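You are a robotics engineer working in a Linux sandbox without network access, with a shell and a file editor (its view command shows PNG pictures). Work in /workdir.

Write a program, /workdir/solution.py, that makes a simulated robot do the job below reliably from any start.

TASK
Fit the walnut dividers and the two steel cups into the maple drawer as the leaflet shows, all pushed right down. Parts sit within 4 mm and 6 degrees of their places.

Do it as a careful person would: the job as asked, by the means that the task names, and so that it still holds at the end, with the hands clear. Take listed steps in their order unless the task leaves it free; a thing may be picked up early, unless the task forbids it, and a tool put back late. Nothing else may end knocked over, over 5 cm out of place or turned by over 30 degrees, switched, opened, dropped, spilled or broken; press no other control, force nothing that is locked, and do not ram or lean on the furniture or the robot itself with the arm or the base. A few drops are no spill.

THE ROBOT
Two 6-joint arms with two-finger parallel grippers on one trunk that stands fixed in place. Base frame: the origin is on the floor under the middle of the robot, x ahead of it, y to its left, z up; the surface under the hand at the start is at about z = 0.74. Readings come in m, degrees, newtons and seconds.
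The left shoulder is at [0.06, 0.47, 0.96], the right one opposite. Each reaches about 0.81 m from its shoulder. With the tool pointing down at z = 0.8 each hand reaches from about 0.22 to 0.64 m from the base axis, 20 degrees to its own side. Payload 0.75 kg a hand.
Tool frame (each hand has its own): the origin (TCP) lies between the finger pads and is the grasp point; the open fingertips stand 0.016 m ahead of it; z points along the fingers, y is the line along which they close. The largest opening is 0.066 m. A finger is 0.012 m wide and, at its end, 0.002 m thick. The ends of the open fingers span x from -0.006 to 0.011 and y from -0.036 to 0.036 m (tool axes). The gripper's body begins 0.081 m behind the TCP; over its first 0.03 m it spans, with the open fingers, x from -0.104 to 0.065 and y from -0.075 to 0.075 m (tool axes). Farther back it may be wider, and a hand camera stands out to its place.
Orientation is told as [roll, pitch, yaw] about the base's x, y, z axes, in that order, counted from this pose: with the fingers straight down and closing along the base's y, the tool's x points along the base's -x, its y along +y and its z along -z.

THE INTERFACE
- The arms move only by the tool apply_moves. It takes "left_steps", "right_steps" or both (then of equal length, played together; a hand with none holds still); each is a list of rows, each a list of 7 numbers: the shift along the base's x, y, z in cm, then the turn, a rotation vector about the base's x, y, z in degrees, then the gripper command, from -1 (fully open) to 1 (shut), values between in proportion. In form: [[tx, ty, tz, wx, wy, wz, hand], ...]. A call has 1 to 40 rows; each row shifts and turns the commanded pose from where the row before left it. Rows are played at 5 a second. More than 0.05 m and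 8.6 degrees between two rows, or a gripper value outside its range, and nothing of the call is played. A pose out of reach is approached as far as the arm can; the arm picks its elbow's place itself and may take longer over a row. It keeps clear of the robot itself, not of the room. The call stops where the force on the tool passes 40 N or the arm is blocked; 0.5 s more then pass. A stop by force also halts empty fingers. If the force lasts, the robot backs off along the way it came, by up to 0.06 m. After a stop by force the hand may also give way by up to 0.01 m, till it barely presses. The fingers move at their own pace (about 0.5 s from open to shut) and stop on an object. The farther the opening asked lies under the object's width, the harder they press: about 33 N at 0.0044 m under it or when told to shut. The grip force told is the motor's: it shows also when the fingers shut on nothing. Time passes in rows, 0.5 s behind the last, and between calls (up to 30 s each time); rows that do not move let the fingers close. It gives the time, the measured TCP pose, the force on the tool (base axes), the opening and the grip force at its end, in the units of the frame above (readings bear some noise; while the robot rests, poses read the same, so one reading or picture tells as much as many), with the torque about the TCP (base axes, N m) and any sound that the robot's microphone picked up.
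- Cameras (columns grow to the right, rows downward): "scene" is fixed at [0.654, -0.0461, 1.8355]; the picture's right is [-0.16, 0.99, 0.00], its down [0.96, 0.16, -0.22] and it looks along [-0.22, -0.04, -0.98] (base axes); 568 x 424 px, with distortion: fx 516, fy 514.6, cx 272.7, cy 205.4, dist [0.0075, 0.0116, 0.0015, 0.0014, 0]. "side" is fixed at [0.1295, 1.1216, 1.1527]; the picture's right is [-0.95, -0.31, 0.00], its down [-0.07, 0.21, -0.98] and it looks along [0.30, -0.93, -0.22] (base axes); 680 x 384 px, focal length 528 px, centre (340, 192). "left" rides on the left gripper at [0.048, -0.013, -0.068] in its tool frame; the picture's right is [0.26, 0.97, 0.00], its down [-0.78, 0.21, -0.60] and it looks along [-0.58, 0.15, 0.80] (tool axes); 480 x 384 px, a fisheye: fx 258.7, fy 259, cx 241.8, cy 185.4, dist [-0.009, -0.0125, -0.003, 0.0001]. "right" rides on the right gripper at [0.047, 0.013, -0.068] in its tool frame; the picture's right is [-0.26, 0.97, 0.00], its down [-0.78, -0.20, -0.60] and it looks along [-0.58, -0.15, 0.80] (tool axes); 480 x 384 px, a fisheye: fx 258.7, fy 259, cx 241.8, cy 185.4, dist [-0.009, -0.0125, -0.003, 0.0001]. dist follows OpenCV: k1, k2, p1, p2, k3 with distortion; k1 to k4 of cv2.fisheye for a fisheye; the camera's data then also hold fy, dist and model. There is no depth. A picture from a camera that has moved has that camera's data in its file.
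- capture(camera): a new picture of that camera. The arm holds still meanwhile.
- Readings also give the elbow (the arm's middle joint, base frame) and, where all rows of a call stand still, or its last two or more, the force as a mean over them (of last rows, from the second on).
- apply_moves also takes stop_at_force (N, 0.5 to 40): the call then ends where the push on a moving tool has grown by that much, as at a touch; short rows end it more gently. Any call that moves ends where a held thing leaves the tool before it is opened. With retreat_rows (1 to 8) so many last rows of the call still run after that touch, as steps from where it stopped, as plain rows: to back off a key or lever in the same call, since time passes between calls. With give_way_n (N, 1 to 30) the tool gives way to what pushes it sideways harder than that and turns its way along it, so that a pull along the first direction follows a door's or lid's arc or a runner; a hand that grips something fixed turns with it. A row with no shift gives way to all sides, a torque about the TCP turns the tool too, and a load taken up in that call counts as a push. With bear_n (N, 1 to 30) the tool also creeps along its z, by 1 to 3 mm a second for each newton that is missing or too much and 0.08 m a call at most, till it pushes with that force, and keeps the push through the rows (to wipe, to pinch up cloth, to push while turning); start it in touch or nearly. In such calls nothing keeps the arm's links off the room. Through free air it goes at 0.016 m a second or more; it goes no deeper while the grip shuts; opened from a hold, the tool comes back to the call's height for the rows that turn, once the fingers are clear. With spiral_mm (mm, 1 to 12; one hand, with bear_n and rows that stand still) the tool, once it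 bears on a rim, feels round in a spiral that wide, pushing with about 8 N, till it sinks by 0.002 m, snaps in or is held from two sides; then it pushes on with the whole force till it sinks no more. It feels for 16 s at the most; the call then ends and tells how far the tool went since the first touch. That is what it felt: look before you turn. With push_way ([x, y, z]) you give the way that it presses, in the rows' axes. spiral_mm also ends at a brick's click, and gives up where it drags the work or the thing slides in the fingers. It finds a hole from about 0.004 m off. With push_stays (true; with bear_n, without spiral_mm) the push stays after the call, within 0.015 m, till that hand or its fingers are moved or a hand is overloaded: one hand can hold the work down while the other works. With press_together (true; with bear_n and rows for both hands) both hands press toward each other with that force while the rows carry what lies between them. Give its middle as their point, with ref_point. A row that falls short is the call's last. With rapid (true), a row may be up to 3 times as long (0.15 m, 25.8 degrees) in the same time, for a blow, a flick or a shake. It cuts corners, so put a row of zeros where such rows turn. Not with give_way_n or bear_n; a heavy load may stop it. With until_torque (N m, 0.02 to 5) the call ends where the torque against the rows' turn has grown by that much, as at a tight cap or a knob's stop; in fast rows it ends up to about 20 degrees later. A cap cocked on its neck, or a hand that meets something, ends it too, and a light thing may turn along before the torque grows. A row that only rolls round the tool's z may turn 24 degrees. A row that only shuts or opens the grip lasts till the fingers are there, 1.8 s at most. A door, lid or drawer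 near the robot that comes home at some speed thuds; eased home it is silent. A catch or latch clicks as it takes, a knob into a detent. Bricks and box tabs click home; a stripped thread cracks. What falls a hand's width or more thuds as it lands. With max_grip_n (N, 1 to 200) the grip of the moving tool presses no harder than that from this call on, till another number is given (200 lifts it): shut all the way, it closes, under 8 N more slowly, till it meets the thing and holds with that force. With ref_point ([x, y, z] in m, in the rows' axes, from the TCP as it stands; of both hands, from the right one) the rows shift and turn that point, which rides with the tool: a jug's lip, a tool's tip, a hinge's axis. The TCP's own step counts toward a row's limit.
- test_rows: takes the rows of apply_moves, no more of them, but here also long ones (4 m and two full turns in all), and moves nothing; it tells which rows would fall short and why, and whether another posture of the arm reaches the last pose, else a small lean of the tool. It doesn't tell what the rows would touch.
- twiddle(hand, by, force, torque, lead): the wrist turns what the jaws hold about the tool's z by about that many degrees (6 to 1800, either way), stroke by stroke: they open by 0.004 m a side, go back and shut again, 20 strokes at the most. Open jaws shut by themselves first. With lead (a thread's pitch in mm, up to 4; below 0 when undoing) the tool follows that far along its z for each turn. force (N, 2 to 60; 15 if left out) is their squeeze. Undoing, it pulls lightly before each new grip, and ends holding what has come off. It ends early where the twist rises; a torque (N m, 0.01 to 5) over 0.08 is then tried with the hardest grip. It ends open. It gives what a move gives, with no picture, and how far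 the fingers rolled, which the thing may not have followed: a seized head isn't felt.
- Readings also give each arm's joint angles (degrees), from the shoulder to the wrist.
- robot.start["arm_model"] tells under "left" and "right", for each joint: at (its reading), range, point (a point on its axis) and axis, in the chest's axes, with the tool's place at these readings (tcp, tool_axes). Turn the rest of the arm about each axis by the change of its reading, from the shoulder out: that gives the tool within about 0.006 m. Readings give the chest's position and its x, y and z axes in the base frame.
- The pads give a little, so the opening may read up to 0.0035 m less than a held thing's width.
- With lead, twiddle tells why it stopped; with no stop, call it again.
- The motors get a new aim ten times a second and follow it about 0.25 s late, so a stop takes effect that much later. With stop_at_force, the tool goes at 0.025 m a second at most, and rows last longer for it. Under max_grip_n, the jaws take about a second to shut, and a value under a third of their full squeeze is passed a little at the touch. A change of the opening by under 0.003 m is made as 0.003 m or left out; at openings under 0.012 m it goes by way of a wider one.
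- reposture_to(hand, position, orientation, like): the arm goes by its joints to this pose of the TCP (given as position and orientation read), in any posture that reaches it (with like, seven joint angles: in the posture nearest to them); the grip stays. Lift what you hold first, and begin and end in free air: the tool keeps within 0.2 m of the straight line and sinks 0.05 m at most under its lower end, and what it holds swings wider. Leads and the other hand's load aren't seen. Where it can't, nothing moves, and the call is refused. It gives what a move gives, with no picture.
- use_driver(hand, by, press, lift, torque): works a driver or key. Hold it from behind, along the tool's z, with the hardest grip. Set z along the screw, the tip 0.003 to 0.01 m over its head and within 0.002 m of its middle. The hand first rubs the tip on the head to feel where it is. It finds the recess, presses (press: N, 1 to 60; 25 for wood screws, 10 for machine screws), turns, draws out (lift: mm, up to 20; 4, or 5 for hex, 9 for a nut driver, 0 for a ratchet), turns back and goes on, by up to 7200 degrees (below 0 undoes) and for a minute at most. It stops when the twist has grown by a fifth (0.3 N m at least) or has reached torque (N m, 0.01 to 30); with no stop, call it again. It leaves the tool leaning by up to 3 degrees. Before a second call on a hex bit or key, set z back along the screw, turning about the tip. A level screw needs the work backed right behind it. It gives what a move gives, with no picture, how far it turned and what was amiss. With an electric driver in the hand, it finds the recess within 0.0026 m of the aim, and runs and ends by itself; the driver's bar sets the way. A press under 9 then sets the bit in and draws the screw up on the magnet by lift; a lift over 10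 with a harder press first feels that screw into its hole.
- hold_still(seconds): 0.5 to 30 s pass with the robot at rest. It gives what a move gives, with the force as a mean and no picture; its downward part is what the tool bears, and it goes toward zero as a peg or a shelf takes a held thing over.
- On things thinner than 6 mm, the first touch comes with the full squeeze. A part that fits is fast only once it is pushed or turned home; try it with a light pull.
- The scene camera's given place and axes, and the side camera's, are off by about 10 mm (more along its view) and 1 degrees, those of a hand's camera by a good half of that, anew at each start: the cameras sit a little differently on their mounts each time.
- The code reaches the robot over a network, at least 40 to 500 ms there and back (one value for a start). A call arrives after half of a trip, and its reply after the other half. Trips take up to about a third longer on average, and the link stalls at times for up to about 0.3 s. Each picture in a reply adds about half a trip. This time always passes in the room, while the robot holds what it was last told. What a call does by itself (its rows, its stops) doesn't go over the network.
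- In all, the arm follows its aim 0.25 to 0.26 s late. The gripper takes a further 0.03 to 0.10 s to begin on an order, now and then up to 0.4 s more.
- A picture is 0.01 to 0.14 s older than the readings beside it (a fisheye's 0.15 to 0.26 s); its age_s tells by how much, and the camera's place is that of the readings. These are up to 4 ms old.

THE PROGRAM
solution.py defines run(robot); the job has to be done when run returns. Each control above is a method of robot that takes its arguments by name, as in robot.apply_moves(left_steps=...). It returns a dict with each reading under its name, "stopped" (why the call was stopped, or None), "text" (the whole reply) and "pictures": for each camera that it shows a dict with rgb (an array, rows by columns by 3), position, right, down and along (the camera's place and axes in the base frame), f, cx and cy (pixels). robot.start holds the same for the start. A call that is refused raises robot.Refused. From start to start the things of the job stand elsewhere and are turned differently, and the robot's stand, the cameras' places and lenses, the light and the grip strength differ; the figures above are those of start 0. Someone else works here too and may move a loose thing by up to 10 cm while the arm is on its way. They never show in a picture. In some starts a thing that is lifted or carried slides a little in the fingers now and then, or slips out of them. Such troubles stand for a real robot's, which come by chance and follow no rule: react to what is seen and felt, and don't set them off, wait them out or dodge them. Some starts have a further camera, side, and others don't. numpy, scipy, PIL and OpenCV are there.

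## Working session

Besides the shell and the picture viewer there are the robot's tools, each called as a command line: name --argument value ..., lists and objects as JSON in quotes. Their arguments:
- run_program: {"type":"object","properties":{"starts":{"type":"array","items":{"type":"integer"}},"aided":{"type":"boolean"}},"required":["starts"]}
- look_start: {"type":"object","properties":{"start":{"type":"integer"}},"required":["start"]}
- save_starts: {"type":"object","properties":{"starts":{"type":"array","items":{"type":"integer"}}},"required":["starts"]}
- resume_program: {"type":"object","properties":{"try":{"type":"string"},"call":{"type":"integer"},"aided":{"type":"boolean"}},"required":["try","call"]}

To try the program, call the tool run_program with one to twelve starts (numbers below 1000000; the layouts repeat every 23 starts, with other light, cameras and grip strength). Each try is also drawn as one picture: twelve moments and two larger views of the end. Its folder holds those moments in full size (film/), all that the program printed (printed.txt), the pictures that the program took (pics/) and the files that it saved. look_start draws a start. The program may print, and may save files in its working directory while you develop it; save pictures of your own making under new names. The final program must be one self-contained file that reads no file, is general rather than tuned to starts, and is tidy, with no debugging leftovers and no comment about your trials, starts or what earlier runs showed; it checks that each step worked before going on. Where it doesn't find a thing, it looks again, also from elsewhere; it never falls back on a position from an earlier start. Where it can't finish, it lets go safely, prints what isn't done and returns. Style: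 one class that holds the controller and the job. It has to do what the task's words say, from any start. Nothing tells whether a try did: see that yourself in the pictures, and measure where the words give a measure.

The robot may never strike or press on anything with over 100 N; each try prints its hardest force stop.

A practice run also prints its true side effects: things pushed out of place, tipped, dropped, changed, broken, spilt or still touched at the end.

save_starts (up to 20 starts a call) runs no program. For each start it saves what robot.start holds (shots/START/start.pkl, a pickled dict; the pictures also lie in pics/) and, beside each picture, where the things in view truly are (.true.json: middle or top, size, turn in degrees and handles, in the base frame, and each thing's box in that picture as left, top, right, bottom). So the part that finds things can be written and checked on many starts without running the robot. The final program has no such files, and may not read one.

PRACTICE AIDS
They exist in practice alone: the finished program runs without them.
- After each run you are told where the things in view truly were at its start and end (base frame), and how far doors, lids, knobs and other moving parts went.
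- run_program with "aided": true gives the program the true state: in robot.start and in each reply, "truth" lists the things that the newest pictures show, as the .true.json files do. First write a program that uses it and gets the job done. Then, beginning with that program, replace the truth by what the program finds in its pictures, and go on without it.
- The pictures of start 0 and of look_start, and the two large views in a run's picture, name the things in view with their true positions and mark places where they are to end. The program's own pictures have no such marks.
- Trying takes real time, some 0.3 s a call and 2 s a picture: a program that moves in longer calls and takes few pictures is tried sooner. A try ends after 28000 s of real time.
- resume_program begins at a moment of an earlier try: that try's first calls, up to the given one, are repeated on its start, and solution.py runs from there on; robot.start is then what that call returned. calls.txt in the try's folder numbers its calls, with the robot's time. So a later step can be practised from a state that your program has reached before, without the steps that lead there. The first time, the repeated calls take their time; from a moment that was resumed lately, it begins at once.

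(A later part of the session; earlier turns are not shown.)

```bash
cd /workdir; cat src/a_head.py src/b_model.py
```

```text
"""Fits the walnut dividers and the steel cups into the maple drawer, in the leaflet's order."""
from collections import Counter
from contextlib import suppress
from itertools import islice, permutations, product
from types import SimpleNamespace

import cv2
import numpy as np
from scipy.linalg import block_diag
from scipy.ndimage import gaussian_filter1d
from scipy.spatial.transform import Rotation

MM = 1e-3
DEG = np.pi / 180
TABLE = 0.74
AIR, MAPLE, WALNUT, PAINT, STEEL = range(5)

# The drawer in mm: u runs from its front to its back, v across it, both from the middle of its inside.
HALF_U, HALF_V, WALL, RIM, PLATE, FLOOR, GROOVE = 151.5, 111.5, 13.7, 74.5, 100.0, 9.0, 4.0
LONG_V, CROSS_U, SHORT_U = (-49.4, 18.8), 91.6, 30.0
PART_SIZES = {"long": (308, 12, 50), "cross": (228, 7, 50), "medium": (92, 7, 50),
              "short": (61, 7, 50), "cup": (54, 54, 72)}
SHEET = 1.2
NAMES = {"long": "long divider", "cross": "notched cross divider", "medium": "medium divider", "short": "short divider",
         "cup": "steel cup", "drawer": "drawer", "leaflet": "leaflet",
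         "long rest": "rest of the long dividers", "short rest": "rest of the short dividers"}
WEIGHTS = {"long": 1.2, "cross": 0.5, "medium": 0.2, "short": 0.15, "cup": 1.0}
# The leaflet's steps: kind, u, v, turn in degrees, and the heights over its seat at which the part meets an edge.
PLACES = [("long", 0, LONG_V[0], 0, [65.5]), ("long", 0, LONG_V[1], 0, [65.5]),
          ("cross", CROSS_U, 0, 90, [65.5, 50, 24]), ("cross", -CROSS_U, 0, 90, [65.5, 50, 24]),
          ("medium", SHORT_U, 68.6, 90, [65.5, 50]), ("medium", -SHORT_U, 68.6, 90, [65.5, 50]),
          ("short", SHORT_U, -15.3, 90, [50]), ("short", -SHORT_U, -83.9, 90, [65.5, 50]),
          ("cup", 123.3, -83.4, 0, [65.5, 50]), ("cup", -123.3, -83.4, 0, [65.5, 50])]
# The rests: half length and half width, and the dividers that stand on each.
RESTS = {"long rest": ((105, 100), [("long", 0, 79.7), ("long", 0, 26.8), ("cross", 0, -26.0), ("cross", 0, -78.8)]),
         "short rest": ((110, 45), [("medium", 55, 27.5), ("medium", 55, -27.5), ("short", -70, 27.5), ("short", -70, -27.5)])}

CELL = 3 * MM
CHART = np.stack(np.meshgrid(np.arange(0.12, 0.96, CELL), np.arange(-0.69, 0.69, CELL), [TABLE], indexing="ij"), -1)[:, :, 0]

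JOINT_AXES = np.eye(3)[[2, 1, 1, 2, 1, 2]]
JOINT_RANGE = np.array([[-100, -60, 16, -120, 15, -168], [100, 76, 155, 120, 120, 168]]) * DEG
# Each joint's friction, and what it gains in friction and in sag for a metre of the hand's leverage.
FRICTION, DRAG, SAG = np.array([[0.085, 0.03, 0.34, 0.15, 0.14, 0.12], [0, 1.65, 0, 0, 0, 0], [0, 2.67, 0.96, 2.76, 3.68, 0]]) * DEG
FULL_GAP = 66 * MM
HOVER = 32 * MM
FLARE = 6 * MM  # How far down the mouths of grooves and notches are wider than the rest.
GRIP = np.dtype([("pose", float, (4, 4)), ("width", float), ("cost", float)])


class Failure(Exception):
    """The job cannot be finished."""


class Setback(Failure):
    """A step did not work, but the job may go on after a new look."""


class Record(SimpleNamespace):
    """Named values; two records are equal only if they are the same one."""
    __eq__, __ne__, __hash__ = object.__eq__, object.__ne__, object.__hash__


def frame(rotation=np.eye(3), position=(0, 0, 0)):
    pose = np.eye(4)
    pose[:3, :3], pose[:3, 3] = rotation, position
    return pose


def shift(x=0.0, y=0.0, z=0.0):
    return frame(position=(x, y, z))


def turn(x=0.0, y=0.0, z=0.0):
    return frame(cv2.Rodrigues(np.array([x, y, z], float))[0])


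def inverse(pose):
    return np.linalg.inv(pose)


def apply(pose, points):
    return points @ pose[:3, :3].T + pose[:3, 3]


def motion(twist, pivot=np.zeros(3)):
    """The rigid motion that turns about pivot by twist[3:] and shifts it by twist[:3]."""
    return shift(*(pivot + twist[:3])) @ turn(*twist[3:]) @ shift(*-pivot)


def twist_between(start, end):
    """Shift and rotation vector, in base axes, from one pose to another."""
    return np.r_[end[:3, 3] - start[:3, 3], Rotation.from_matrix(end[:3, :3] @ start[:3, :3].T).as_rotvec()]


def carry(pose, pivot):
    """Maps a twist in the axes of pose, about its origin, to base axes about pivot."""
    matrix = np.kron(np.eye(2), pose[:3, :3])
    matrix[:3, 3:] = np.cross(pose[:3, :3].T, pivot - pose[:3, 3]).T
    return matrix


def ramp(value, low, high):
    return np.clip((value - low) / (high - low), 0, 1)


def camera_pose(picture):
    axes = np.array([picture["right"], picture["down"], picture["along"]], float).T
    return frame(Rotation.from_matrix(axes).as_matrix(), picture["position"])


def project(picture, points):
    """Pixels of points that are given in the camera's axes."""
    x, y, z = np.moveaxis(points, -1, 0)
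    k = picture.get("dist", np.zeros(5))
    if picture.get("model") == "fisheye":
        radius = np.hypot(x, y) + 1e-12
        angle = np.minimum(np.arctan2(radius, z), 1.5)
        gain = angle * np.polyval([*k[3::-1], 1], angle ** 2) / radius
        a, b = x * gain, y * gain
    else:
        x, y = x / np.maximum(z, MM), y / np.maximum(z, MM)
        square = np.minimum(x * x + y * y, 2)
        gain = np.polyval([k[4], k[1], k[0], 1], square)
        a = x * gain + 2 * k[2] * x * y + k[3] * (square + 2 * x * x)
        b = y * gain + k[2] * (square + 2 * y * y) + 2 * k[3] * x * y
    return np.stack([picture["f"] * a + picture["cx"],
                     picture.get("fy", picture["f"]) * b + picture["cy"]], -1)


def bulk(blocks):
    """A shape that is only avoided, from boxes (x0, x1, y0, y1, z0, z1 in mm)."""
    return Record(boxes=np.array(blocks, float).reshape(-1, 3, 2).transpose(0, 2, 1) * MM)


def solid(blocks, cuts, radius):
    """A shape that is also looked for: blocks minus cuts, with points along its outer edges, which are rounded by radius."""
    boxes = np.array([*blocks, *cuts], float) * MM
    grid = [np.unique(boxes[:, 2 * a:2 * a + 2]) for a in range(3)]
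    filled = np.zeros([len(g) + 1 for g in grid], bool)
    for i, box in enumerate(boxes):
        cells = [slice(*np.searchsorted(grid[a], box[2 * a:2 * a + 2]) + 1) for a in range(3)]
        filled[tuple(cells)] = i < len(blocks)
    points, ways, outs, labels, ranks = [], [], [], [], []
    for a in range(3):
        b, c = (a + 1) % 3, (a + 2) % 3
        cell = filled.transpose(a, b, c)
        code = cell[:, :-1, :-1] + 2 * cell[:, 1:, :-1] + 4 * cell[:, :-1, 1:] + 8 * cell[:, 1:, 1:]
        for j, k in np.ndindex(code.shape[1:]):
            changes = np.flatnonzero(np.diff(code[:, j, k]))
            for first, last in zip(changes, changes[1:]):
                if out := {1: (1, 1), 2: (-1, 1), 4: (1, -1), 8: (-1, -1)}.get(code[first + 1, j, k]):
                    count = max(1, round((grid[a][last] - grid[a][first]) / (1.5 * MM)))
                    line = np.zeros((count, 3))
                    line[:, a] = np.linspace(grid[a][first], grid[a][last], 2 * count + 1)[1::2]
                    line[:, b], line[:, c] = grid[b][j], grid[c][k]
                    points.append(line)
                    ways.append(np.tile(np.eye(3)[a], (count, 1)))
                    outs.append(np.tile(out @ np.eye(3)[[b, c]], (count, 1)))
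                    labels.append(np.full(count, len(labels)))
                    ranks.append(np.arange(count) - count // 2)
    cover, left = [], filled.copy()
    while left.any():
        low = np.argwhere(left)[0]
        high = low + 1
        for a in (2, 0, 1):
            while filled[tuple(map(slice, low, high + np.eye(3, dtype=int)[a]))].all():
                high[a] += 1
        left[tuple(map(slice, low, high))] = False
        cover.append([[grid[a][corner[a] - 1] for a in range(3)] for corner in (low, high)])
    return Record(boxes=np.array(cover), points=np.vstack(points), ways=np.vstack(ways), outs=np.vstack(outs), radius=radius,
                  labels=np.concatenate(labels), ranks=np.concatenate(ranks))


def block(x, y, z):
    return (-x / 2, x / 2, -y / 2, y / 2, -z / 2, z / 2)


def make_shapes():
    u, v = HALF_U + WALL, HALF_V + WALL
    cuts = {
        "drawer": [(-HALF_U, HALF_U, -HALF_V, HALF_V, FLOOR, RIM),
                   *[(-HALF_U - GROOVE, HALF_U + GROOVE, at - 6.7, at + 6.7, FLOOR, RIM) for at in LONG_V],
                   *[(at - 4.3, at + 4.3, -HALF_V - GROOVE, HALF_V + GROOVE, FLOOR, RIM)
                     for at in (-CROSS_U, -SHORT_U, SHORT_U, CROSS_U)]],
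        "long": [*[(at - 4.2, at + 4.2, -6, 6, -0.5, 25) for at in (-CROSS_U, CROSS_U)],
                 *[(at - 4.2, at + 4.2, y, y + 3, -25, 25) for at in (-SHORT_U, SHORT_U) for y in (-6, 3)]],
        "cross": [(at - 6.9, at + 6.9, -3.5, 3.5, -25, 1) for at in LONG_V],
        "cup": [(-25.8, 25.8, -25.8, 25.8, -34.8, 36)]}
    shapes = {kind: solid([block(*size)], cuts.get(kind, ()), 0.8 * MM) for kind, size in PART_SIZES.items()}
    shapes["drawer"] = solid([(-u, u, -v, v, 0, RIM), (-u - 18.8, -u, -137, 137, 0, PLATE)], cuts["drawer"], 0.25 * MM)
    shapes["leaflet"] = bulk([(-97 + 18.5 * i, 97, -210, 210, 0, 26.5 * (i + 1)) for i in range(10)])
    shapes["table"] = bulk([(-500, 1500, -1200, 1200, -100, 0), (-500, 150, -1200, 1200, 0, 130)])
    shapes["forearm"] = bulk([(-35, 35, -40, 40, -40, 300)])
    shapes.update({kind: bulk([(-x, x, -y, y, 0, 19)]) for kind, ((x, y), _) in RESTS.items()})
    return shapes


def hand_shape(gap, fingers=True, sweep=0):
    """The gripper with its cameras in tool axes, and the room that it takes to draw back by sweep mm."""
    slices = [(-4, 8, 3, 11, 16), (-6, 10, 5, 6, 11), (-9, 11, 8, -1, 6), (-12, 12, 11, -9, -1),
              (-16, 14, 15, -18, -9), (-20, 17, 20, -30, -18), (-25, 22, 25, -42, -30), (-27, 31, 28, -81, -42)]
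    half = gap / 2 / MM
    blades = [(x0, x1, *sorted([side * half, side * (half + y)]), z0, z1)
              for x0, x1, y, z0, z1 in slices for side in (-1, 1)]
    body = [(-27, 27, -75, 75, -108, -81), (40, 66, -27, 27, -92, -62), (-110, -30, -22, 22, -148, -97), (-35, 35, -35, 35, -225, -108)]
    return bulk(np.subtract(blades * fingers + body, (0, 0, 0, 0, sweep, 0)))


def openings(width):
    """The openings with which to approach a grip of some width and to let it go."""
    return min(width + 28 * MM, FULL_GAP), width + 7 * MM


def distance(shape, poses, other, other_pose):
    """A lower bound on the gap between shape, at each of poses, and another shape."""
    relative = inverse(other_pose) @ np.reshape(poses, (-1, 4, 4))
    own = relative[:, :3, :3].transpose(0, 2, 1)
    crossed = np.cross(own[:, :, None], np.eye(3)).reshape(-1, 9, 3) + [1e-9, 0, 0]
    axes = np.concatenate([own, np.broadcast_to(np.eye(3), own.shape),
                           crossed / np.linalg.norm(crossed, axis=2, keepdims=True)], 1)
    turned = axes @ relative[:, :3, :3]
    middles = turned @ shape.boxes.mean(1).T + axes @ relative[:, :3, 3:]
    halves = np.abs(turned) @ np.diff(shape.boxes, axis=1)[:, 0].T / 2
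    gaps = np.full(len(relative), np.inf)
    for low, high in other.boxes:
        apart = np.abs(middles - (axes @ (low + high) / 2)[..., None]) - halves - (np.abs(axes) @ (high - low) / 2)[..., None]
        gaps = np.minimum(gaps, apart.max(1).min(1))
    return gaps


def forward(arm, angles):
    """The tool's pose, how it moves with each joint, and the forearm's pose."""
    pose, joints = shift(*arm.shoulder), []
    for axis, angle, link in zip(JOINT_AXES, angles, arm.links):
        pose = pose @ turn(*axis * angle)
        joints.append(pose)
        pose = pose @ shift(z=link)
    axes = np.array([joint[:3, :3] @ axis for joint, axis in zip(joints, JOINT_AXES)])
    levers = pose[:3, 3] - np.array(joints)[:, :3, 3]
    return pose, np.c_[np.cross(axes, levers), axes].T, joints[2]


def command(arm, angles, leads):
    """The pose to ask for so that the soft joints stop at angles, coming from below (lead 1) or above (-1); and their friction."""
    pose, levers, _ = forward(arm, angles)
    leverage = np.cross(levers[3:].T, 0.1 * pose[:3, 2])[:, 2] - levers[2]
    friction = FRICTION + DRAG * np.abs(leverage)
    aim = forward(arm, angles - SAG * leverage + leads * friction)[0]
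    return motion(arm.bias, aim[:3, 3]) @ aim, friction


def backward(arm, poses):
    """Joint angles for tool poses; the elbow is straight for those out of reach."""
    upper, fore, hand = arm.links[[1, 2, 4]]
    x, y, z = np.moveaxis(poses[..., :3, 3] - hand * poses[..., :3, 2] - arm.shoulder, -1, 0)
    waist = np.arctan2(y, x)
    elbow = np.arccos(np.clip((x * x + y * y + z * z - upper ** 2 - fore ** 2) / (2 * upper * fore), -1, 1))
    lift = np.arctan2(np.hypot(x, y), z) - np.arctan2(fore * np.sin(elbow), upper + fore * np.cos(elbow))
    forearm = Rotation.from_euler("ZY", np.stack([waist, lift + elbow], -1).reshape(-1, 2)).as_matrix()
    wrist = forearm.reshape(*waist.shape, 3, 3).swapaxes(-1, -2) @ poses[..., :3, :3]
    return np.stack([waist, lift, elbow, np.arctan2(wrist[..., 1, 2], wrist[..., 0, 2]),
                     np.arccos(np.clip(wrist[..., 2, 2], -1, 1)), np.arctan2(wrist[..., 2, 1], -wrist[..., 2, 0])], -1)


def strain(arm, poses):
    """A cost that grows as poses near the arm's limits, and is infinite beyond them."""
    angles = backward(arm, poses)
    spare = np.minimum(angles - JOINT_RANGE[0], JOINT_RANGE[1] - angles).min(-1) / DEG
    return np.where(spare > 0, 2 * ramp(spare, 18, 0) ** 2, np.inf)



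MEETINGS = np.array([shift(x, y, TABLE + z) @ turn(y=-tip * DEG) @ turn(z=yaw * DEG) for x, y, z, tip, yaw in
                     product((0.36, 0.42), (-0.06, 0, 0.06), (0.17, 0.22), (0, 25), range(0, 360, 20))])

class DrawerFitter:
    """Keeps one estimate of the arms, cameras and things, corrects it by every picture, and does the job."""

    def __init__(self, robot):
        self.robot = robot
        self.shapes = make_shapes()
        self.nodes, self.doubt = [], np.zeros((0, 0))
        self.arms = [self.add_arm(name, side) for name, side in (("left", 1), ("right", -1))]
        self.scene = self.add("camera", None, camera_pose(robot.start["pictures"]["scene"]), 8, 0.8,
                              name="scene", gain=None)
        self.add("table", None, shift(z=TABLE), 0, 0)
        self.drawer, self.parts, self.things, self.table_top = None, [], [], None
        self.last_scores = []
        self.drawn = False
        self.places = [Record(kind=kind, part=None, mouth=gates[0] * MM, gates=np.array(gates) * MM,
                              local=shift(u * MM, v * MM, (FLOOR + PART_SIZES[kind][2] / 2) * MM) @ turn(z=yaw * DEG))
                       for kind, u, v, yaw, gates in PLACES]

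    # The estimate: a tree of poses with one covariance, six numbers for each node.

    def add(self, kind, parent, local, shifts, turns, **more):
        first = len(self.doubt)
        node = Record(slot=slice(first, first + 6), kind=kind, shape=self.shapes.get(kind), **more)
        self.nodes.append(node)
        self.doubt = block_diag(self.doubt, np.zeros((6, 6)))
        self.settle(node, parent, local, shifts, turns)
        return node

    def add_arm(self, name, side):
        start = self.robot.start
        model = start["arm_model"][name]
        shoulder, elbow, wrist, tool = *np.array(model["point"])[[1, 3, 5]], np.array(model["tcp"])
        upper, fore, hand = np.linalg.norm([elbow - shoulder, wrist - elbow, tool - wrist], axis=1)
        arm = Record(shoulder=shoulder + start["chest position"], links=np.array([0, upper, fore, 0, hand, 0]))
        reading = self.reading(start, name)
        angles = backward(arm, reading)
        arm = self.add("hand", None, reading, 0, 0, name=name, side=side, **vars(arm), angles=angles, errors=np.zeros(6),
                       bias=np.zeros(6), leads=np.array([0, 0.4, 0.4, 0, 0.4, 0]), gap=start[name + "_finger_gap"], grip=-1.0,
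                       held=None, width=0.0, intended=None)
        arm.aim = command(arm, angles, arm.leads)[0]
        self.doubt[arm.slot, arm.slot] += np.diag(np.array([1.5, 1.5, 2, 2, 2, 2]) * DEG) ** 2
        mount = inverse(reading) @ camera_pose(start["pictures"][name])
        arm.camera = self.add("camera", arm, mount, 0.5, 0, name=name, gain=None)
        swing = np.linalg.inv(carry(mount, np.zeros(3)))[:, 3:] * 0.6 * DEG
        self.doubt[arm.camera.slot, arm.camera.slot] += swing @ swing.T
        return arm

    @staticmethod
    def reading(reply, name):
        rotation = Rotation.from_euler("xyz", reply[name + "_orientation"], degrees=True).as_matrix()
        return frame(rotation @ np.diag([-1.0, 1, -1]), reply[name + "_position"])

    def settle(self, node, parent, local, shifts, turns):
        """Starts a node's estimate afresh, with deviations in mm and degrees along its own axes."""
        node.parent, node.local = parent, local
        self.doubt[node.slot], self.doubt[:, node.slot] = 0, 0
        self.unsettle(node, shifts, turns)
        self.refresh()

    def unsettle(self, node, shifts, turns):
        self.doubt[node.slot, node.slot] += np.diag(np.r_[np.ones(3) * shifts * MM, np.ones(3) * turns * DEG] ** 2 + 1e-14)

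    def refresh(self):
        for node in self.nodes:
            if node.kind == "hand":
                node.local, node.levers, node.forearm = forward(node, node.angles + node.errors)
                node.shape = hand_shape(node.gap)
        for node in self.nodes:
            node.pose, parent = node.local, node.parent
            while parent:
                node.pose, parent = parent.local @ node.pose, parent.parent

    def levers(self, node, pivot):
        """How a node moves about pivot with each number of the estimate."""
        matrix = np.zeros((6, len(self.doubt)))
        while node:
            matrix[:, node.slot] = (carry(shift(*node.pose[:3, 3]), pivot) @ node.levers if node.kind == "hand"
                                    else carry(node.pose, pivot))
            node = node.parent
        return matrix

    def nudge(self, step):
        for node in self.nodes:
            if node.kind == "hand":
                node.errors = node.errors + step[node.slot]
            else:
                node.local = node.local @ motion(step[node.slot])
        self.refresh()

    def remember(self):
        return [(node, dict(vars(node))) for node in self.nodes], self.doubt.copy()

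    def recall(self, memory):
        for node, state in memory[0]:
            vars(node).update(state)
        self.doubt = memory[1].copy()

    def family(self, node):
        """The visible things that move as one with a node."""
        return [node] * (node.kind not in RESTS) + [part for part in self.parts if part.parent is node]
```

```bash
cd /workdir; cat src/d_move.py src/e_plan.py src/z_dev.py
```

```text
    # Moving: paths are joint angles, and the commands make up for the joints' sag and friction.

    def send(self, arm, rows, **options):
        """Plays rows and takes in the readings; raises if the arm was stopped or lost what it held."""
        for first in range(0, len(rows), 40):
            reply = self.robot.apply_moves(**{arm.name + "_steps": [[*map(float, row), arm.grip] for row in rows[first:first + 40]]}, **options)
            for each in self.arms:
                angles = backward(each, self.reading(reply, each.name))
                travel = np.abs(angles - each.angles) @ [1, 1, 1, 0.3, 0.5, 0.15]
                self.doubt[each.slot, each.slot] += np.eye(6) * (0.006 * travel) ** 2
                each.angles, each.gap, each.force = angles, reply[each.name + "_finger_gap"], np.array(reply[each.name + "_wrist_force"])
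            self.refresh()
            if reply["stopped"]:
                arm.aim = command(arm, arm.angles, 0)[0]
                raise Setback(f"the {arm.name} arm was stopped: {reply['stopped']}")

    def play(self, arm, path, pressing=False):
        """Moves an arm along a path, and learns from where it stops unless it may have been pressing."""
        rows, start, anchor, leads = [], arm.angles, arm.angles, arm.leads
        for angles in path - arm.errors:
            moved = np.abs(angles - anchor) > 0.06 * DEG
            leads, anchor = np.where(moved, np.sign(angles - anchor), leads), np.where(moved, angles, anchor)
            aim = command(arm, angles, leads)[0]
            twist = twist_between(arm.aim, aim) / np.repeat([0.01, DEG], 3)
            pieces = int(max(np.linalg.norm(twist[:3]) / 4.8, np.linalg.norm(twist[3:]) / 8.4)) + 1
            rows += [twist / pieces] * pieces
            arm.aim = aim
        self.send(arm, rows + [np.zeros(6)])
        middle, friction = command(arm, arm.angles, 0)
        lags = np.clip((backward(arm, arm.aim) - backward(arm, middle)) / friction, -1, 1)
        arm.leads = np.where(np.abs(arm.angles - start) > friction, leads, lags)
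        if not pressing:
            miss = twist_between(command(arm, arm.angles, arm.leads)[0], arm.aim)
            arm.bias = arm.bias + miss * (0.3 + 0.6 * ramp(np.linalg.norm(miss[:3]), 3.5 * MM, 8 * MM))

    def open_to(self, arm, gap):
        grip = float(np.clip(1 - 2 * gap / FULL_GAP, -1, 1))
        if grip != arm.grip:
            arm.grip = grip
            self.send(arm, [np.zeros(6)] * 2)

    def follow(self, arm, poses, pressing=False):
        """Takes the tool through poses; only on the way up may it leave them where its joints end."""
        path = backward(arm, poses)
        reached = np.clip(path, JOINT_RANGE[0] - 7 * DEG, JOINT_RANGE[1] + 5 * DEG)
        if (reached != path).any() and poses[-1, 2, 3] < arm.pose[2, 3] + 20 * MM:
            raise Setback(f"the {arm.name} arm does not reach")
        self.play(arm, reached, pressing)

    def slide(self, arm, goal, step=20 * MM, pressing=False):
        """Takes the tool to goal along a straight line."""
        twist = twist_between(arm.pose, goal)
        count = int(max(np.linalg.norm(twist[:3]) / step, np.linalg.norm(twist[3:]) / (5 * DEG))) + 1
        self.follow(arm, np.array([motion(twist * (i + 1) / count, arm.pose[:3, 3]) @ arm.pose for i in range(count)]), pressing)

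    def clearance(self, shape, poses, ignore=()):
        """The gap, up to 6 cm, between shape at each of poses and the things that are not in a hand."""
        gaps = np.full(len(poses), 60 * MM)
        for thing in self.nodes:
            if thing.shape and thing.kind != "hand" and thing not in ignore and thing.parent not in self.arms:
                hulls = [Record(boxes=np.array([[s.boxes[:, 0].min(0), s.boxes[:, 1].max(0)]])) for s in (shape, thing.shape)]
                near = distance(hulls[0], poses, hulls[1], thing.pose) < gaps
                if near.any():
                    gaps[near] = np.minimum(gaps[near], distance(shape, poses[near], thing.shape, thing.pose))
        return gaps

    def other(self, arm):
        return self.arms[arm is self.arms[0]]

    def apart(self, arm, path, drop=0.0):
        """The gap between the two arms at each posture of path, with the other one so much lower."""
        other = self.other(arm)
        beside = self.pieces(other, [other.angles + other.errors])
        return np.min([distance(*own, shape, shift(z=-drop) @ poses[0])
                       for own, (shape, poses) in product(self.pieces(arm, path), beside)], 0)

    def pieces(self, arm, path):
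        """The shapes of the hand, the forearm and the load, with their poses along path."""
        tools, _, forearms = map(np.array, zip(*[forward(arm, angles) for angles in path]))
        load = [(arm.held.shape, tools @ arm.held.local)] if arm.held else []
        return [(arm.shape, tools), (self.shapes["forearm"], forearms), *load]

    def room(self, arm, path):
        """The gap that an arm leaves to everything else at each posture of path."""
        return np.min([self.clearance(*piece) for piece in self.pieces(arm, path)] + [self.apart(arm, path)], 0)

    def travel(self, arm, goal):
        """Takes the tool to goal by the first of some joint paths that keeps clear of everything."""
        start, end = arm.angles + arm.errors, backward(arm, goal)
        other = self.other(arm)
        if not other.held and min(self.apart(arm, [end]), self.apart(arm, [end], -0.1), self.apart(arm, [(start + end) / 2])) < 40 * MM:
            self.park(other)
        needed = min(25 * MM, 0.75 * self.room(arm, [start, end]).min())
        up, back = np.array([0, -12, 0, 0, 12, 0]) * DEG, np.array([0, -28, 35, 0, -7, 0]) * DEG
        random = np.random.default_rng(0)
        exits, entries = ([here, here + up, here + back, here + up + back, backward(arm, pose @ shift(z=-90 * MM))]
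                          for here, pose in ((start, arm.pose), (end, goal)))
        detours = (start + end) / 2 + back + random.normal(size=(40, 6)) * [0.2, 0.2, 0.3, 0.4, 0.3, 1.0]
        routes = [[], *product(exits, entries), *product(detours), *product(exits[-1:], detours, entries[-1:])]
        paths = []
        for route in routes:
            stops, path = [start, *[np.clip(stop, *JOINT_RANGE) for stop in route], end], []
            for a, b in zip(stops, stops[1:]):
                path += list(np.linspace(a, b, int(np.linalg.norm((b - a) * [2.2, 2.2, 1.8, 1, 1.2, 1]) / (6.5 * DEG)) + 2)[1:])
            paths.append(np.array(path))
        for path in sorted(paths, key=len):
            if self.room(arm, path).min() >= needed:
                return self.play(arm, path)
        raise Setback(f"the {arm.name} arm finds no free way")

    def park(self, arm):
        goal = shift(*arm.shoulder) @ shift(0.17, 0.1 * arm.side, 0.12) @ turn(y=np.pi)
        if np.linalg.norm(goal[:3, 3] - arm.pose[:3, 3]) > 50 * MM:
            self.travel(arm, goal)

    def watch(self, arm, target, facing, drop=0.0):
        """Takes an arm's camera to where it sees target along facing or against it, clear of the other arm's way down."""
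        eye = shift(*arm.camera.local[:3, 3]) @ turn(x=arm.camera.local[1, 3] / 0.1, y=-14 * DEG)
        options = np.array(list(product(np.arange(0, 360, 15), (25, 38, 50), (0, 30, 150, 180, 210, 330), (0.2, 0.25, 0.31))))
        angles = np.c_[options[:, 0], 90 + options[:, 1], options[:, 2]]
        sights = np.tile(np.eye(4), (len(options), 1, 1))
        sights[:, :3, :3] = Rotation.from_euler("ZYZ", angles, degrees=True).as_matrix()
        sights[:, :3, 3] = target - options[:, 3:] * sights[:, :3, 2]
        tools = np.concatenate([sights @ inverse(eye), arm.pose[None]])
        sights, postures = tools @ eye, backward(arm, tools)
        lines = target - sights[:, :3, 3]
        ranges = np.linalg.norm(lines, axis=1)
        costs = (strain(arm, tools) + 4 * (1 - np.abs(lines @ facing) / ranges) + 8 * np.abs(ranges - 0.2) + 2 * np.abs(sights[:, 2, 1])
                 + 20 * (1 - (lines * sights[:, :3, 2]).sum(1) / ranges) + 0.15 * np.linalg.norm(postures - arm.angles, axis=1))
        costs[-1] -= 0.6
        for index in np.argsort(costs)[:min(150, np.isfinite(costs).sum())]:
            posture = postures[index:index + 1]
            if min(self.room(arm, posture), self.apart(arm, posture, drop), self.apart(arm, posture, drop / 2)) > 35 * MM:
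                if index < len(options):
                    self.open_to(arm, FULL_GAP)
                    self.travel(arm, tools[index])
                return
        self.park(arm)

    # Planning: which hand takes a part where, and whether it has to be handed over.

    def grips(self, kind):
        """Tool poses in a part's axes that pinch solid wood or steel near its top, with their widths and costs."""
        length, thickness, height = np.array(PART_SIZES[kind]) * MM
        edges = [(shift(z=height / 2 - depth * MM), thickness, extra) for depth, extra in ((10, 0), (4, 1.0))]
        if kind == "cup":
            edges = [(turn(z=yaw * DEG) @ shift(z=height / 2 - depth * MM), length, 0) for yaw, depth in product((0, 90), (3, 18))]
            edges += [(turn(z=yaw * DEG) @ shift(0, (length - SHEET * MM) / 2, height / 2 - depth * MM), SHEET * MM, extra)
                      for yaw, (depth, extra) in product((0, 90, 180, 270), ((3, 0.3), (-1, 1.5)))]
        spacing = 10 * MM if length > 0.1 else 5 * MM
        steps = int((length / 2 - 10 * MM) / spacing + 1e-6)
        options = np.array(list(product((0, 180), np.arange(-75, 76, 7.5), np.arange(-steps, steps + 1) * spacing)))
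        costs = (options[:, 1] / 35) ** 2 + (WEIGHTS[kind] * options[:, 2] / 0.03) ** 2 + (options[:, 2] / length) ** 2
        shape, grips = self.shapes[kind], []
        for edge, width, extra in edges:
            poses = np.array([edge @ turn(z=yaw * DEG) @ shift(along) @ turn(y=np.pi + lean * DEG) for yaw, lean, along in options])
            pads = np.array([(x * MM, width / 2 - 0.5 * MM, z * MM, 1) for x, z in ((0, 5), (0, 15), (-7, 6), (7, 6))])
            points = (poses @ pads.T).transpose(0, 2, 1)[:, :, None, :3]
            points[:, 2:, :, 2] = np.minimum(points[:, 2:, :, 2], height / 2 - MM)
            sound = ((points >= shape.boxes[:, 0]) & (points <= shape.boxes[:, 1])).all(3).any(2).all(1)
            sound &= distance(hand_shape(openings(width)[0]), poses, shape, np.eye(4)) > MM
            sound &= distance(hand_shape(width, fingers=False), poses, shape, np.eye(4)) > 6 * MM
            grips += [(pose, width, cost + extra) for pose, cost in zip(poses[sound], costs[sound])]
        return np.rec.array(grips, GRIP)

    def grip_costs(self, arm, part, pose, grips, rise, placing=False):
        """What it costs an arm to hold a part at pose, and that much higher, by each grip; infinite where it cannot."""
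        tools = pose @ grips.pose
        costs = np.maximum(strain(arm, tools), strain(arm, shift(z=rise) @ tools))
        for width in np.unique(grips.width):
            free = np.isfinite(costs) & (grips.width == width)
            room = self.clearance(hand_shape(openings(width)[placing]), tools[free], [part])
            costs[free] += np.where(room > 2 * MM, ramp(room, 9 * MM, 2 * MM), np.inf)
        return costs

    def place_options(self, arm, part, place, grips):
        """For each grip: the cost of fitting the part with it, the part's pose in the drawer and its height on release."""
        costs, choices = np.full(len(grips), np.inf), [None] * len(grips)
        turns = {"cross": (0,), "cup": (0, 90, 180, 270)}.get(part.kind, (0, 180))
        for yaw, lift in product(turns, np.array([0, 5, 10, 14, 18, 24]) * MM):
            local, better = place.local @ turn(z=yaw * DEG), np.flatnonzero(costs > 120 * lift)
            found = 120 * lift + self.grip_costs(arm, part, shift(z=lift) @ self.drawer.pose @ local, grips[better],
                                                 place.mouth + HOVER - lift, placing=True)
            for index in better[found < costs[better]]:
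                choices[index] = Record(place=place, local=local, lift=lift)
            costs[better] = np.minimum(costs[better], found)
        return costs, choices

    def reachable(self, kind):
        """Tells whether some hand can hold a part of a kind in each of the places that are left for it."""
        part, grips = next(part for part in self.parts if part.kind == kind and part.parent is not self.drawer), self.grips(kind)
        return all(any(self.place_options(arm, part, place, grips)[0].min() < 7 for arm in self.arms)
                   for place in self.places if place.kind == kind and not place.part)

    @staticmethod
    def pairs(grips, totals, limit):
        """The pairs of grips with which two hands can meet and part, by rising total cost up to limit."""
        order = np.flatnonzero(totals < limit)
        order, body = order[np.argsort(totals.flat[order])], hand_shape(0, fingers=False, sweep=70)
        for batch in np.split(order, range(2000, len(order), 2000)):
            first, second = np.unravel_index(batch, totals.shape)
            relative = inverse(grips.pose[first]) @ grips.pose[second]
            gaps = distance(body, relative, body, np.eye(4))
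            for widths in product(np.unique(grips.width), repeat=2):
                chosen = (gaps > 7 * MM) & (grips.width[first] == widths[0]) & (grips.width[second] == widths[1])
                gaps[chosen] = distance(hand_shape(openings(widths[1])[0], sweep=70), relative[chosen],
                                        hand_shape(openings(widths[0])[1], sweep=70), np.eye(4))
            yield from zip(first[gaps > 7 * MM], second[gaps > 7 * MM])

    def meeting(self, part, giver, first, taker, second):
        """The best pose over the table at which two hands can hold a part at these tool poses, or None."""
        middle, downward = (first[:3, 3] + second[:3, 3]) / 2, first[:3, 2] + second[:3, 2]
        poses = MEETINGS @ frame(Rotation.align_vectors([[0, 0, -1]], [downward])[0].as_matrix()) @ shift(*-middle)
        hands = (giver, first), (taker, second)
        costs = 10 * (MEETINGS[:, 2, 3] - TABLE) + sum(
            np.maximum(strain(arm, poses @ grip), strain(arm, poses @ grip @ shift(z=-70 * MM))) for arm, grip in hands)
        for pose in poses[np.argsort(costs)[:min(30, np.isfinite(costs).sum())], None]:
            own, other = ([(hand_shape(FULL_GAP), pose @ grip),
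                           (self.shapes["forearm"], forward(arm, backward(arm, pose[0] @ grip))[2][None])] for arm, grip in hands)
            if (all(distance(*piece, shape, at[0]) > 35 * MM for piece, (shape, at) in list(product(own, other))[1:])
                    and all(self.clearance(*piece, [part]) > 35 * MM for piece in (own[0], other[0], (part.shape, pose)))):
                return pose[0]
        return None

    def route(self, part, grips, picks, puts):
        """The cheapest way for a part to one place, or at least to the other hand, given each arm's costs of the grips."""
        best = Record(cost=100.0, part=part, giver=None)
        for arm, pick, (put, seats) in zip(self.arms, picks, puts):
            index = np.argmin(pick + put)
            if pick[index] + put[index] < best.cost:
                best = Record(cost=pick[index] + put[index], part=part, giver=arm, taker=arm, first=grips[index], seat=seats[index])
        for limit, (giver, pick), (taker, (put, seats)) in product((np.inf, 20), zip(self.arms, picks), zip(self.arms, puts)):
            if giver is not taker:
                totals = 2.5 + 0.5 * pick[:, None] + grips.cost + np.minimum(put, limit)
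                for first, second in islice(self.pairs(grips, totals, best.cost), 20):
                    meeting = self.meeting(part, giver, grips.pose[first], taker, grips.pose[second])
                    if meeting is not None:
                        best = Record(cost=totals[first, second], part=part, giver=giver, taker=taker, first=grips[first],
                                      second=grips[second], meeting=meeting, seat=seats[second])
                        break
        return best

    def plan(self, kind):
        """The route of the next part of a kind, such that the other one keeps a good route too."""
        parts = [part for part in self.parts if part.kind == kind and part.parent is not self.drawer]
        places = [place for place in self.places if place.kind == kind and not place.part]
        holder = next((arm for arm in self.arms if arm.held), None)
        grips = self.grips(kind)
        if holder:
            skew = np.linalg.norm(twist_between(holder.intended, inverse(holder.held.local))[3:])
            grips = np.rec.array([(inverse(holder.held.local), holder.width, np.inf), *grips.tolist()], GRIP)
        puts = [[self.place_options(arm, parts[0], place, grips) for arm in self.arms] for place in places]
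        routes = []
        for part in parts:
            if holder and part is holder.held:
                picks = np.full((2, len(grips)), np.inf)
                picks[self.arms.index(holder), 0] = (skew / (8 * DEG)) ** 2
            else:
                picks = [grips.cost + self.grip_costs(arm, part, part.pose, grips, 60 * MM) for arm in self.arms]
            routes.append([self.route(part, grips, picks, each) for each in puts])
        shares = min(([row[index] for row, index in zip(routes, order)] for order in permutations(range(len(places)))),
                     key=lambda chosen: sum(route.cost for route in chosen))
        best = min((route for route in shares if not holder or route.part is holder.held), key=lambda route: route.cost)
        if not best.giver:
            raise Setback(f"no hand can bring the {NAMES[kind]} to its place")
        return best

import pickle, time, traceback, sys
np.set_printoptions(precision=1, suppress=True, linewidth=220)
KIND = {'maple drawer': 'drawer', 'long divider': 'long', 'notched cross divider': 'cross', 'medium divider': 'medium', 'short divider': 'short', 'square steel cup': 'cup',
        'long divider rest': 'long rest', 'short divider rest': 'short rest', 'drawer leaflet': 'leaflet'}
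LOG = [None]
def log(*a): print(*a, file=LOG[0] or sys.stdout, flush=True)
class Spy:
    def __init__(s, robot): s.robot, s.start, s.calls, s.truth, s.time, s.pics, s.Refused = robot, robot.start, 0, robot.start.get('truth'), 0, 0, getattr(robot, 'Refused', ValueError)
    def __getattr__(s, name):
        def call(**k):
            r = getattr(s.robot, name)(**k); s.calls += 1; s.time = r.get('time', s.time); s.pics += name == 'capture'
            if r.get('truth'): s.truth = r['truth']
            if r.get('stopped'): log('   STOPPED', s.calls, r['stopped'])
            if 'sound' in r.get('text', ''): log('   SOUND', s.calls, [l for l in r['text'].split('\n') if 'sound' in l])
            return r
        return call
class Dev(DrawerFitter):
    def __init__(s, robot):
        s.snaps, s.moves, s.coin = [], [], np.random.default_rng(int(time.time()))
        super().__init__(Spy(robot))
    def truth_survey(s):
        th = s.robot.truth; th = th['things'] if isinstance(th, dict) else th
        P = {}
        for t in th: P.setdefault(KIND.get(t['name']), []).append(shift(*t['centre'][:2], TABLE) @ turn(z=t['yaw'] * DEG))
        shot = s.shoot(s.scene, s.robot.start['pictures']['scene']); s.outline_table(shot)
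        s.drawer = s.add('drawer', None, P['drawer'][0] @ shift(.018), (3, 3, .3), (.1, .1, 1)); s.things.append(s.drawer)
        for kind, (_, slots) in RESTS.items():
            pose = P[kind][0] @ turn(z=np.pi / 2) if kind in P else P['long'][0] @ shift(y=-.0797) if kind == 'long rest' else P['medium'][0] @ shift(-.055, -.0275)
            rest = s.add(kind, None, pose, (3, 3, .3), (.1, .1, 1)); s.things.append(rest)
            s.parts += [s.add(k, rest, shift(x * MM, y * MM, 31 * MM), (1, .4, .2), (.5, .1, .2)) for k, x, y in slots]
        s.parts += [s.add('cup', None, p @ shift(z=36 * MM), (3, 3, .3), (.1, .1, 2)) for p in P['cup']]; s.things += s.parts[-2:]
        leaf = s.add('leaflet', None, P['leaflet'][0] @ turn(z=np.pi / 2) if 'leaflet' in P else np.eye(4), 0, 0)
        if 'leaflet' not in P: s.locate(leaf, shot)
    def fit(s, shot, bodies):
        s.snaps.append(pickle.dumps(dict(nodes=[{**vars(n), 'shape': None, 'parent': n.parent and n.parent.slot.start // 6, 'held': None, 'camera': None} for n in s.nodes], doubt=s.doubt.astype('f4'),
                       pic=getattr(shot, 'number', 0), cam=shot.camera.slot.start // 6, bodies=[b.slot.start // 6 for b in bodies], call=s.robot.calls)))
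        before = bodies[0].pose; cam = shot.camera.pose
        r = super().fit(shot, bodies)
        tw = twist_between(before, cam @ inverse(shot.camera.pose) @ bodies[0].pose) / np.repeat([MM, DEG], 3)
        s.last_note = getattr(s, 'last_note', '') + '%.2f,' % r
        if VERBOSE: log('    fit#%d %s %s %.2f' % (len(s.snaps) - 1, shot.camera.name, '+'.join(sorted({b.kind for b in bodies[:2]})), r), tw)
        return r
    def confirm(s, shot, thing, *a):
        r = super().confirm(shot, thing, *a)
        if not r: log('    REFUSED', shot.camera.name, thing.kind)
        return r
    def shoot(s, camera, picture=None):
        shot = super().shoot(camera, picture); shot.number = 0 if picture else s.robot.pics
        return shot
    def play(s, arm, path, pressing=False):
        a0, b0, s0 = arm.angles, arm.bias, arm.leads
        super().play(arm, path, pressing)
        s.moves.append(dict(arm=arm.name, start=a0, path=path - arm.errors, end=arm.angles, bias=b0, slack=s0, aim=arm.aim, pressing=pressing, force=arm.force, call=s.robot.calls, held=arm.held and arm.held.kind))
    def locate(s, thing, shot):
        s.last_scores = []; r = super().locate(thing, shot)
        log('locate', thing.kind, shot.camera.name, r, np.round(np.array(s.last_scores, float), 2).tolist(), thing.pose[:3, 3] / MM, '%.0f' % (np.arctan2(thing.pose[1, 0], thing.pose[0, 0]) / DEG)); return r
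    def report(s, arm, part=None, seat=None, words=None):
        head = '[%d %.0fs]' % (s.robot.calls, s.robot.time)
        if isinstance(arm, Exception): return log(head, 'SETBACK', arm)
        if part is None:
            plan = arm; d = lambda g: 'at=%.0f,%.0f w=%.0f lean=%.0f cam=%+d' % (*g.pose[:2, 3] / MM, g.width / MM, np.degrees(np.arcsin(np.clip(g.pose[0, 2] + g.pose[1, 2], -1, 1))), np.sign(g.pose[0, 0] + g.pose[1, 0]))
            two = plan.taker is not plan.giver
            log(head, 'PLAN', plan.part.kind, 'held' if plan.giver.held else 'pick', 'cost %.1f' % plan.cost, plan.giver.name, d(plan.first), *((plan.taker.name, d(plan.second)) if two else ()),
                *(('lift %.0f' % (plan.seat.lift / MM), plan.seat.local[:2, 3] / MM) if plan.seat else ()))
            return
        o = s.offsets(part, seat.local) / MM
        tilt = twist_between(inverse(arm.intended), part.local) / np.repeat([MM, DEG], 3) if arm.held else ''
        log(head, '%-7s' % words, part.kind, o[0], o[1], 'F', arm.force, 'inhand', tilt)
VERBOSE = True
def run(robot):
    LOG[0] = open('log.txt', 'w'); job = Dev(robot); t0 = time.time()
    try: job.run()
    except Exception: traceback.print_exc(file=LOG[0]); print(repr(sys.exc_info()[1]))
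    print('placed', sum(bool(p.part) for p in job.places), 'sim %.0f' % job.robot.time, 'real', round(time.time() - t0), 'cpu', round(time.process_time()), 'pics', job.robot.pics)
    LOG[0].close(); pickle.dump((job.snaps, job.moves), open('snaps.pkl', 'wb'))
```

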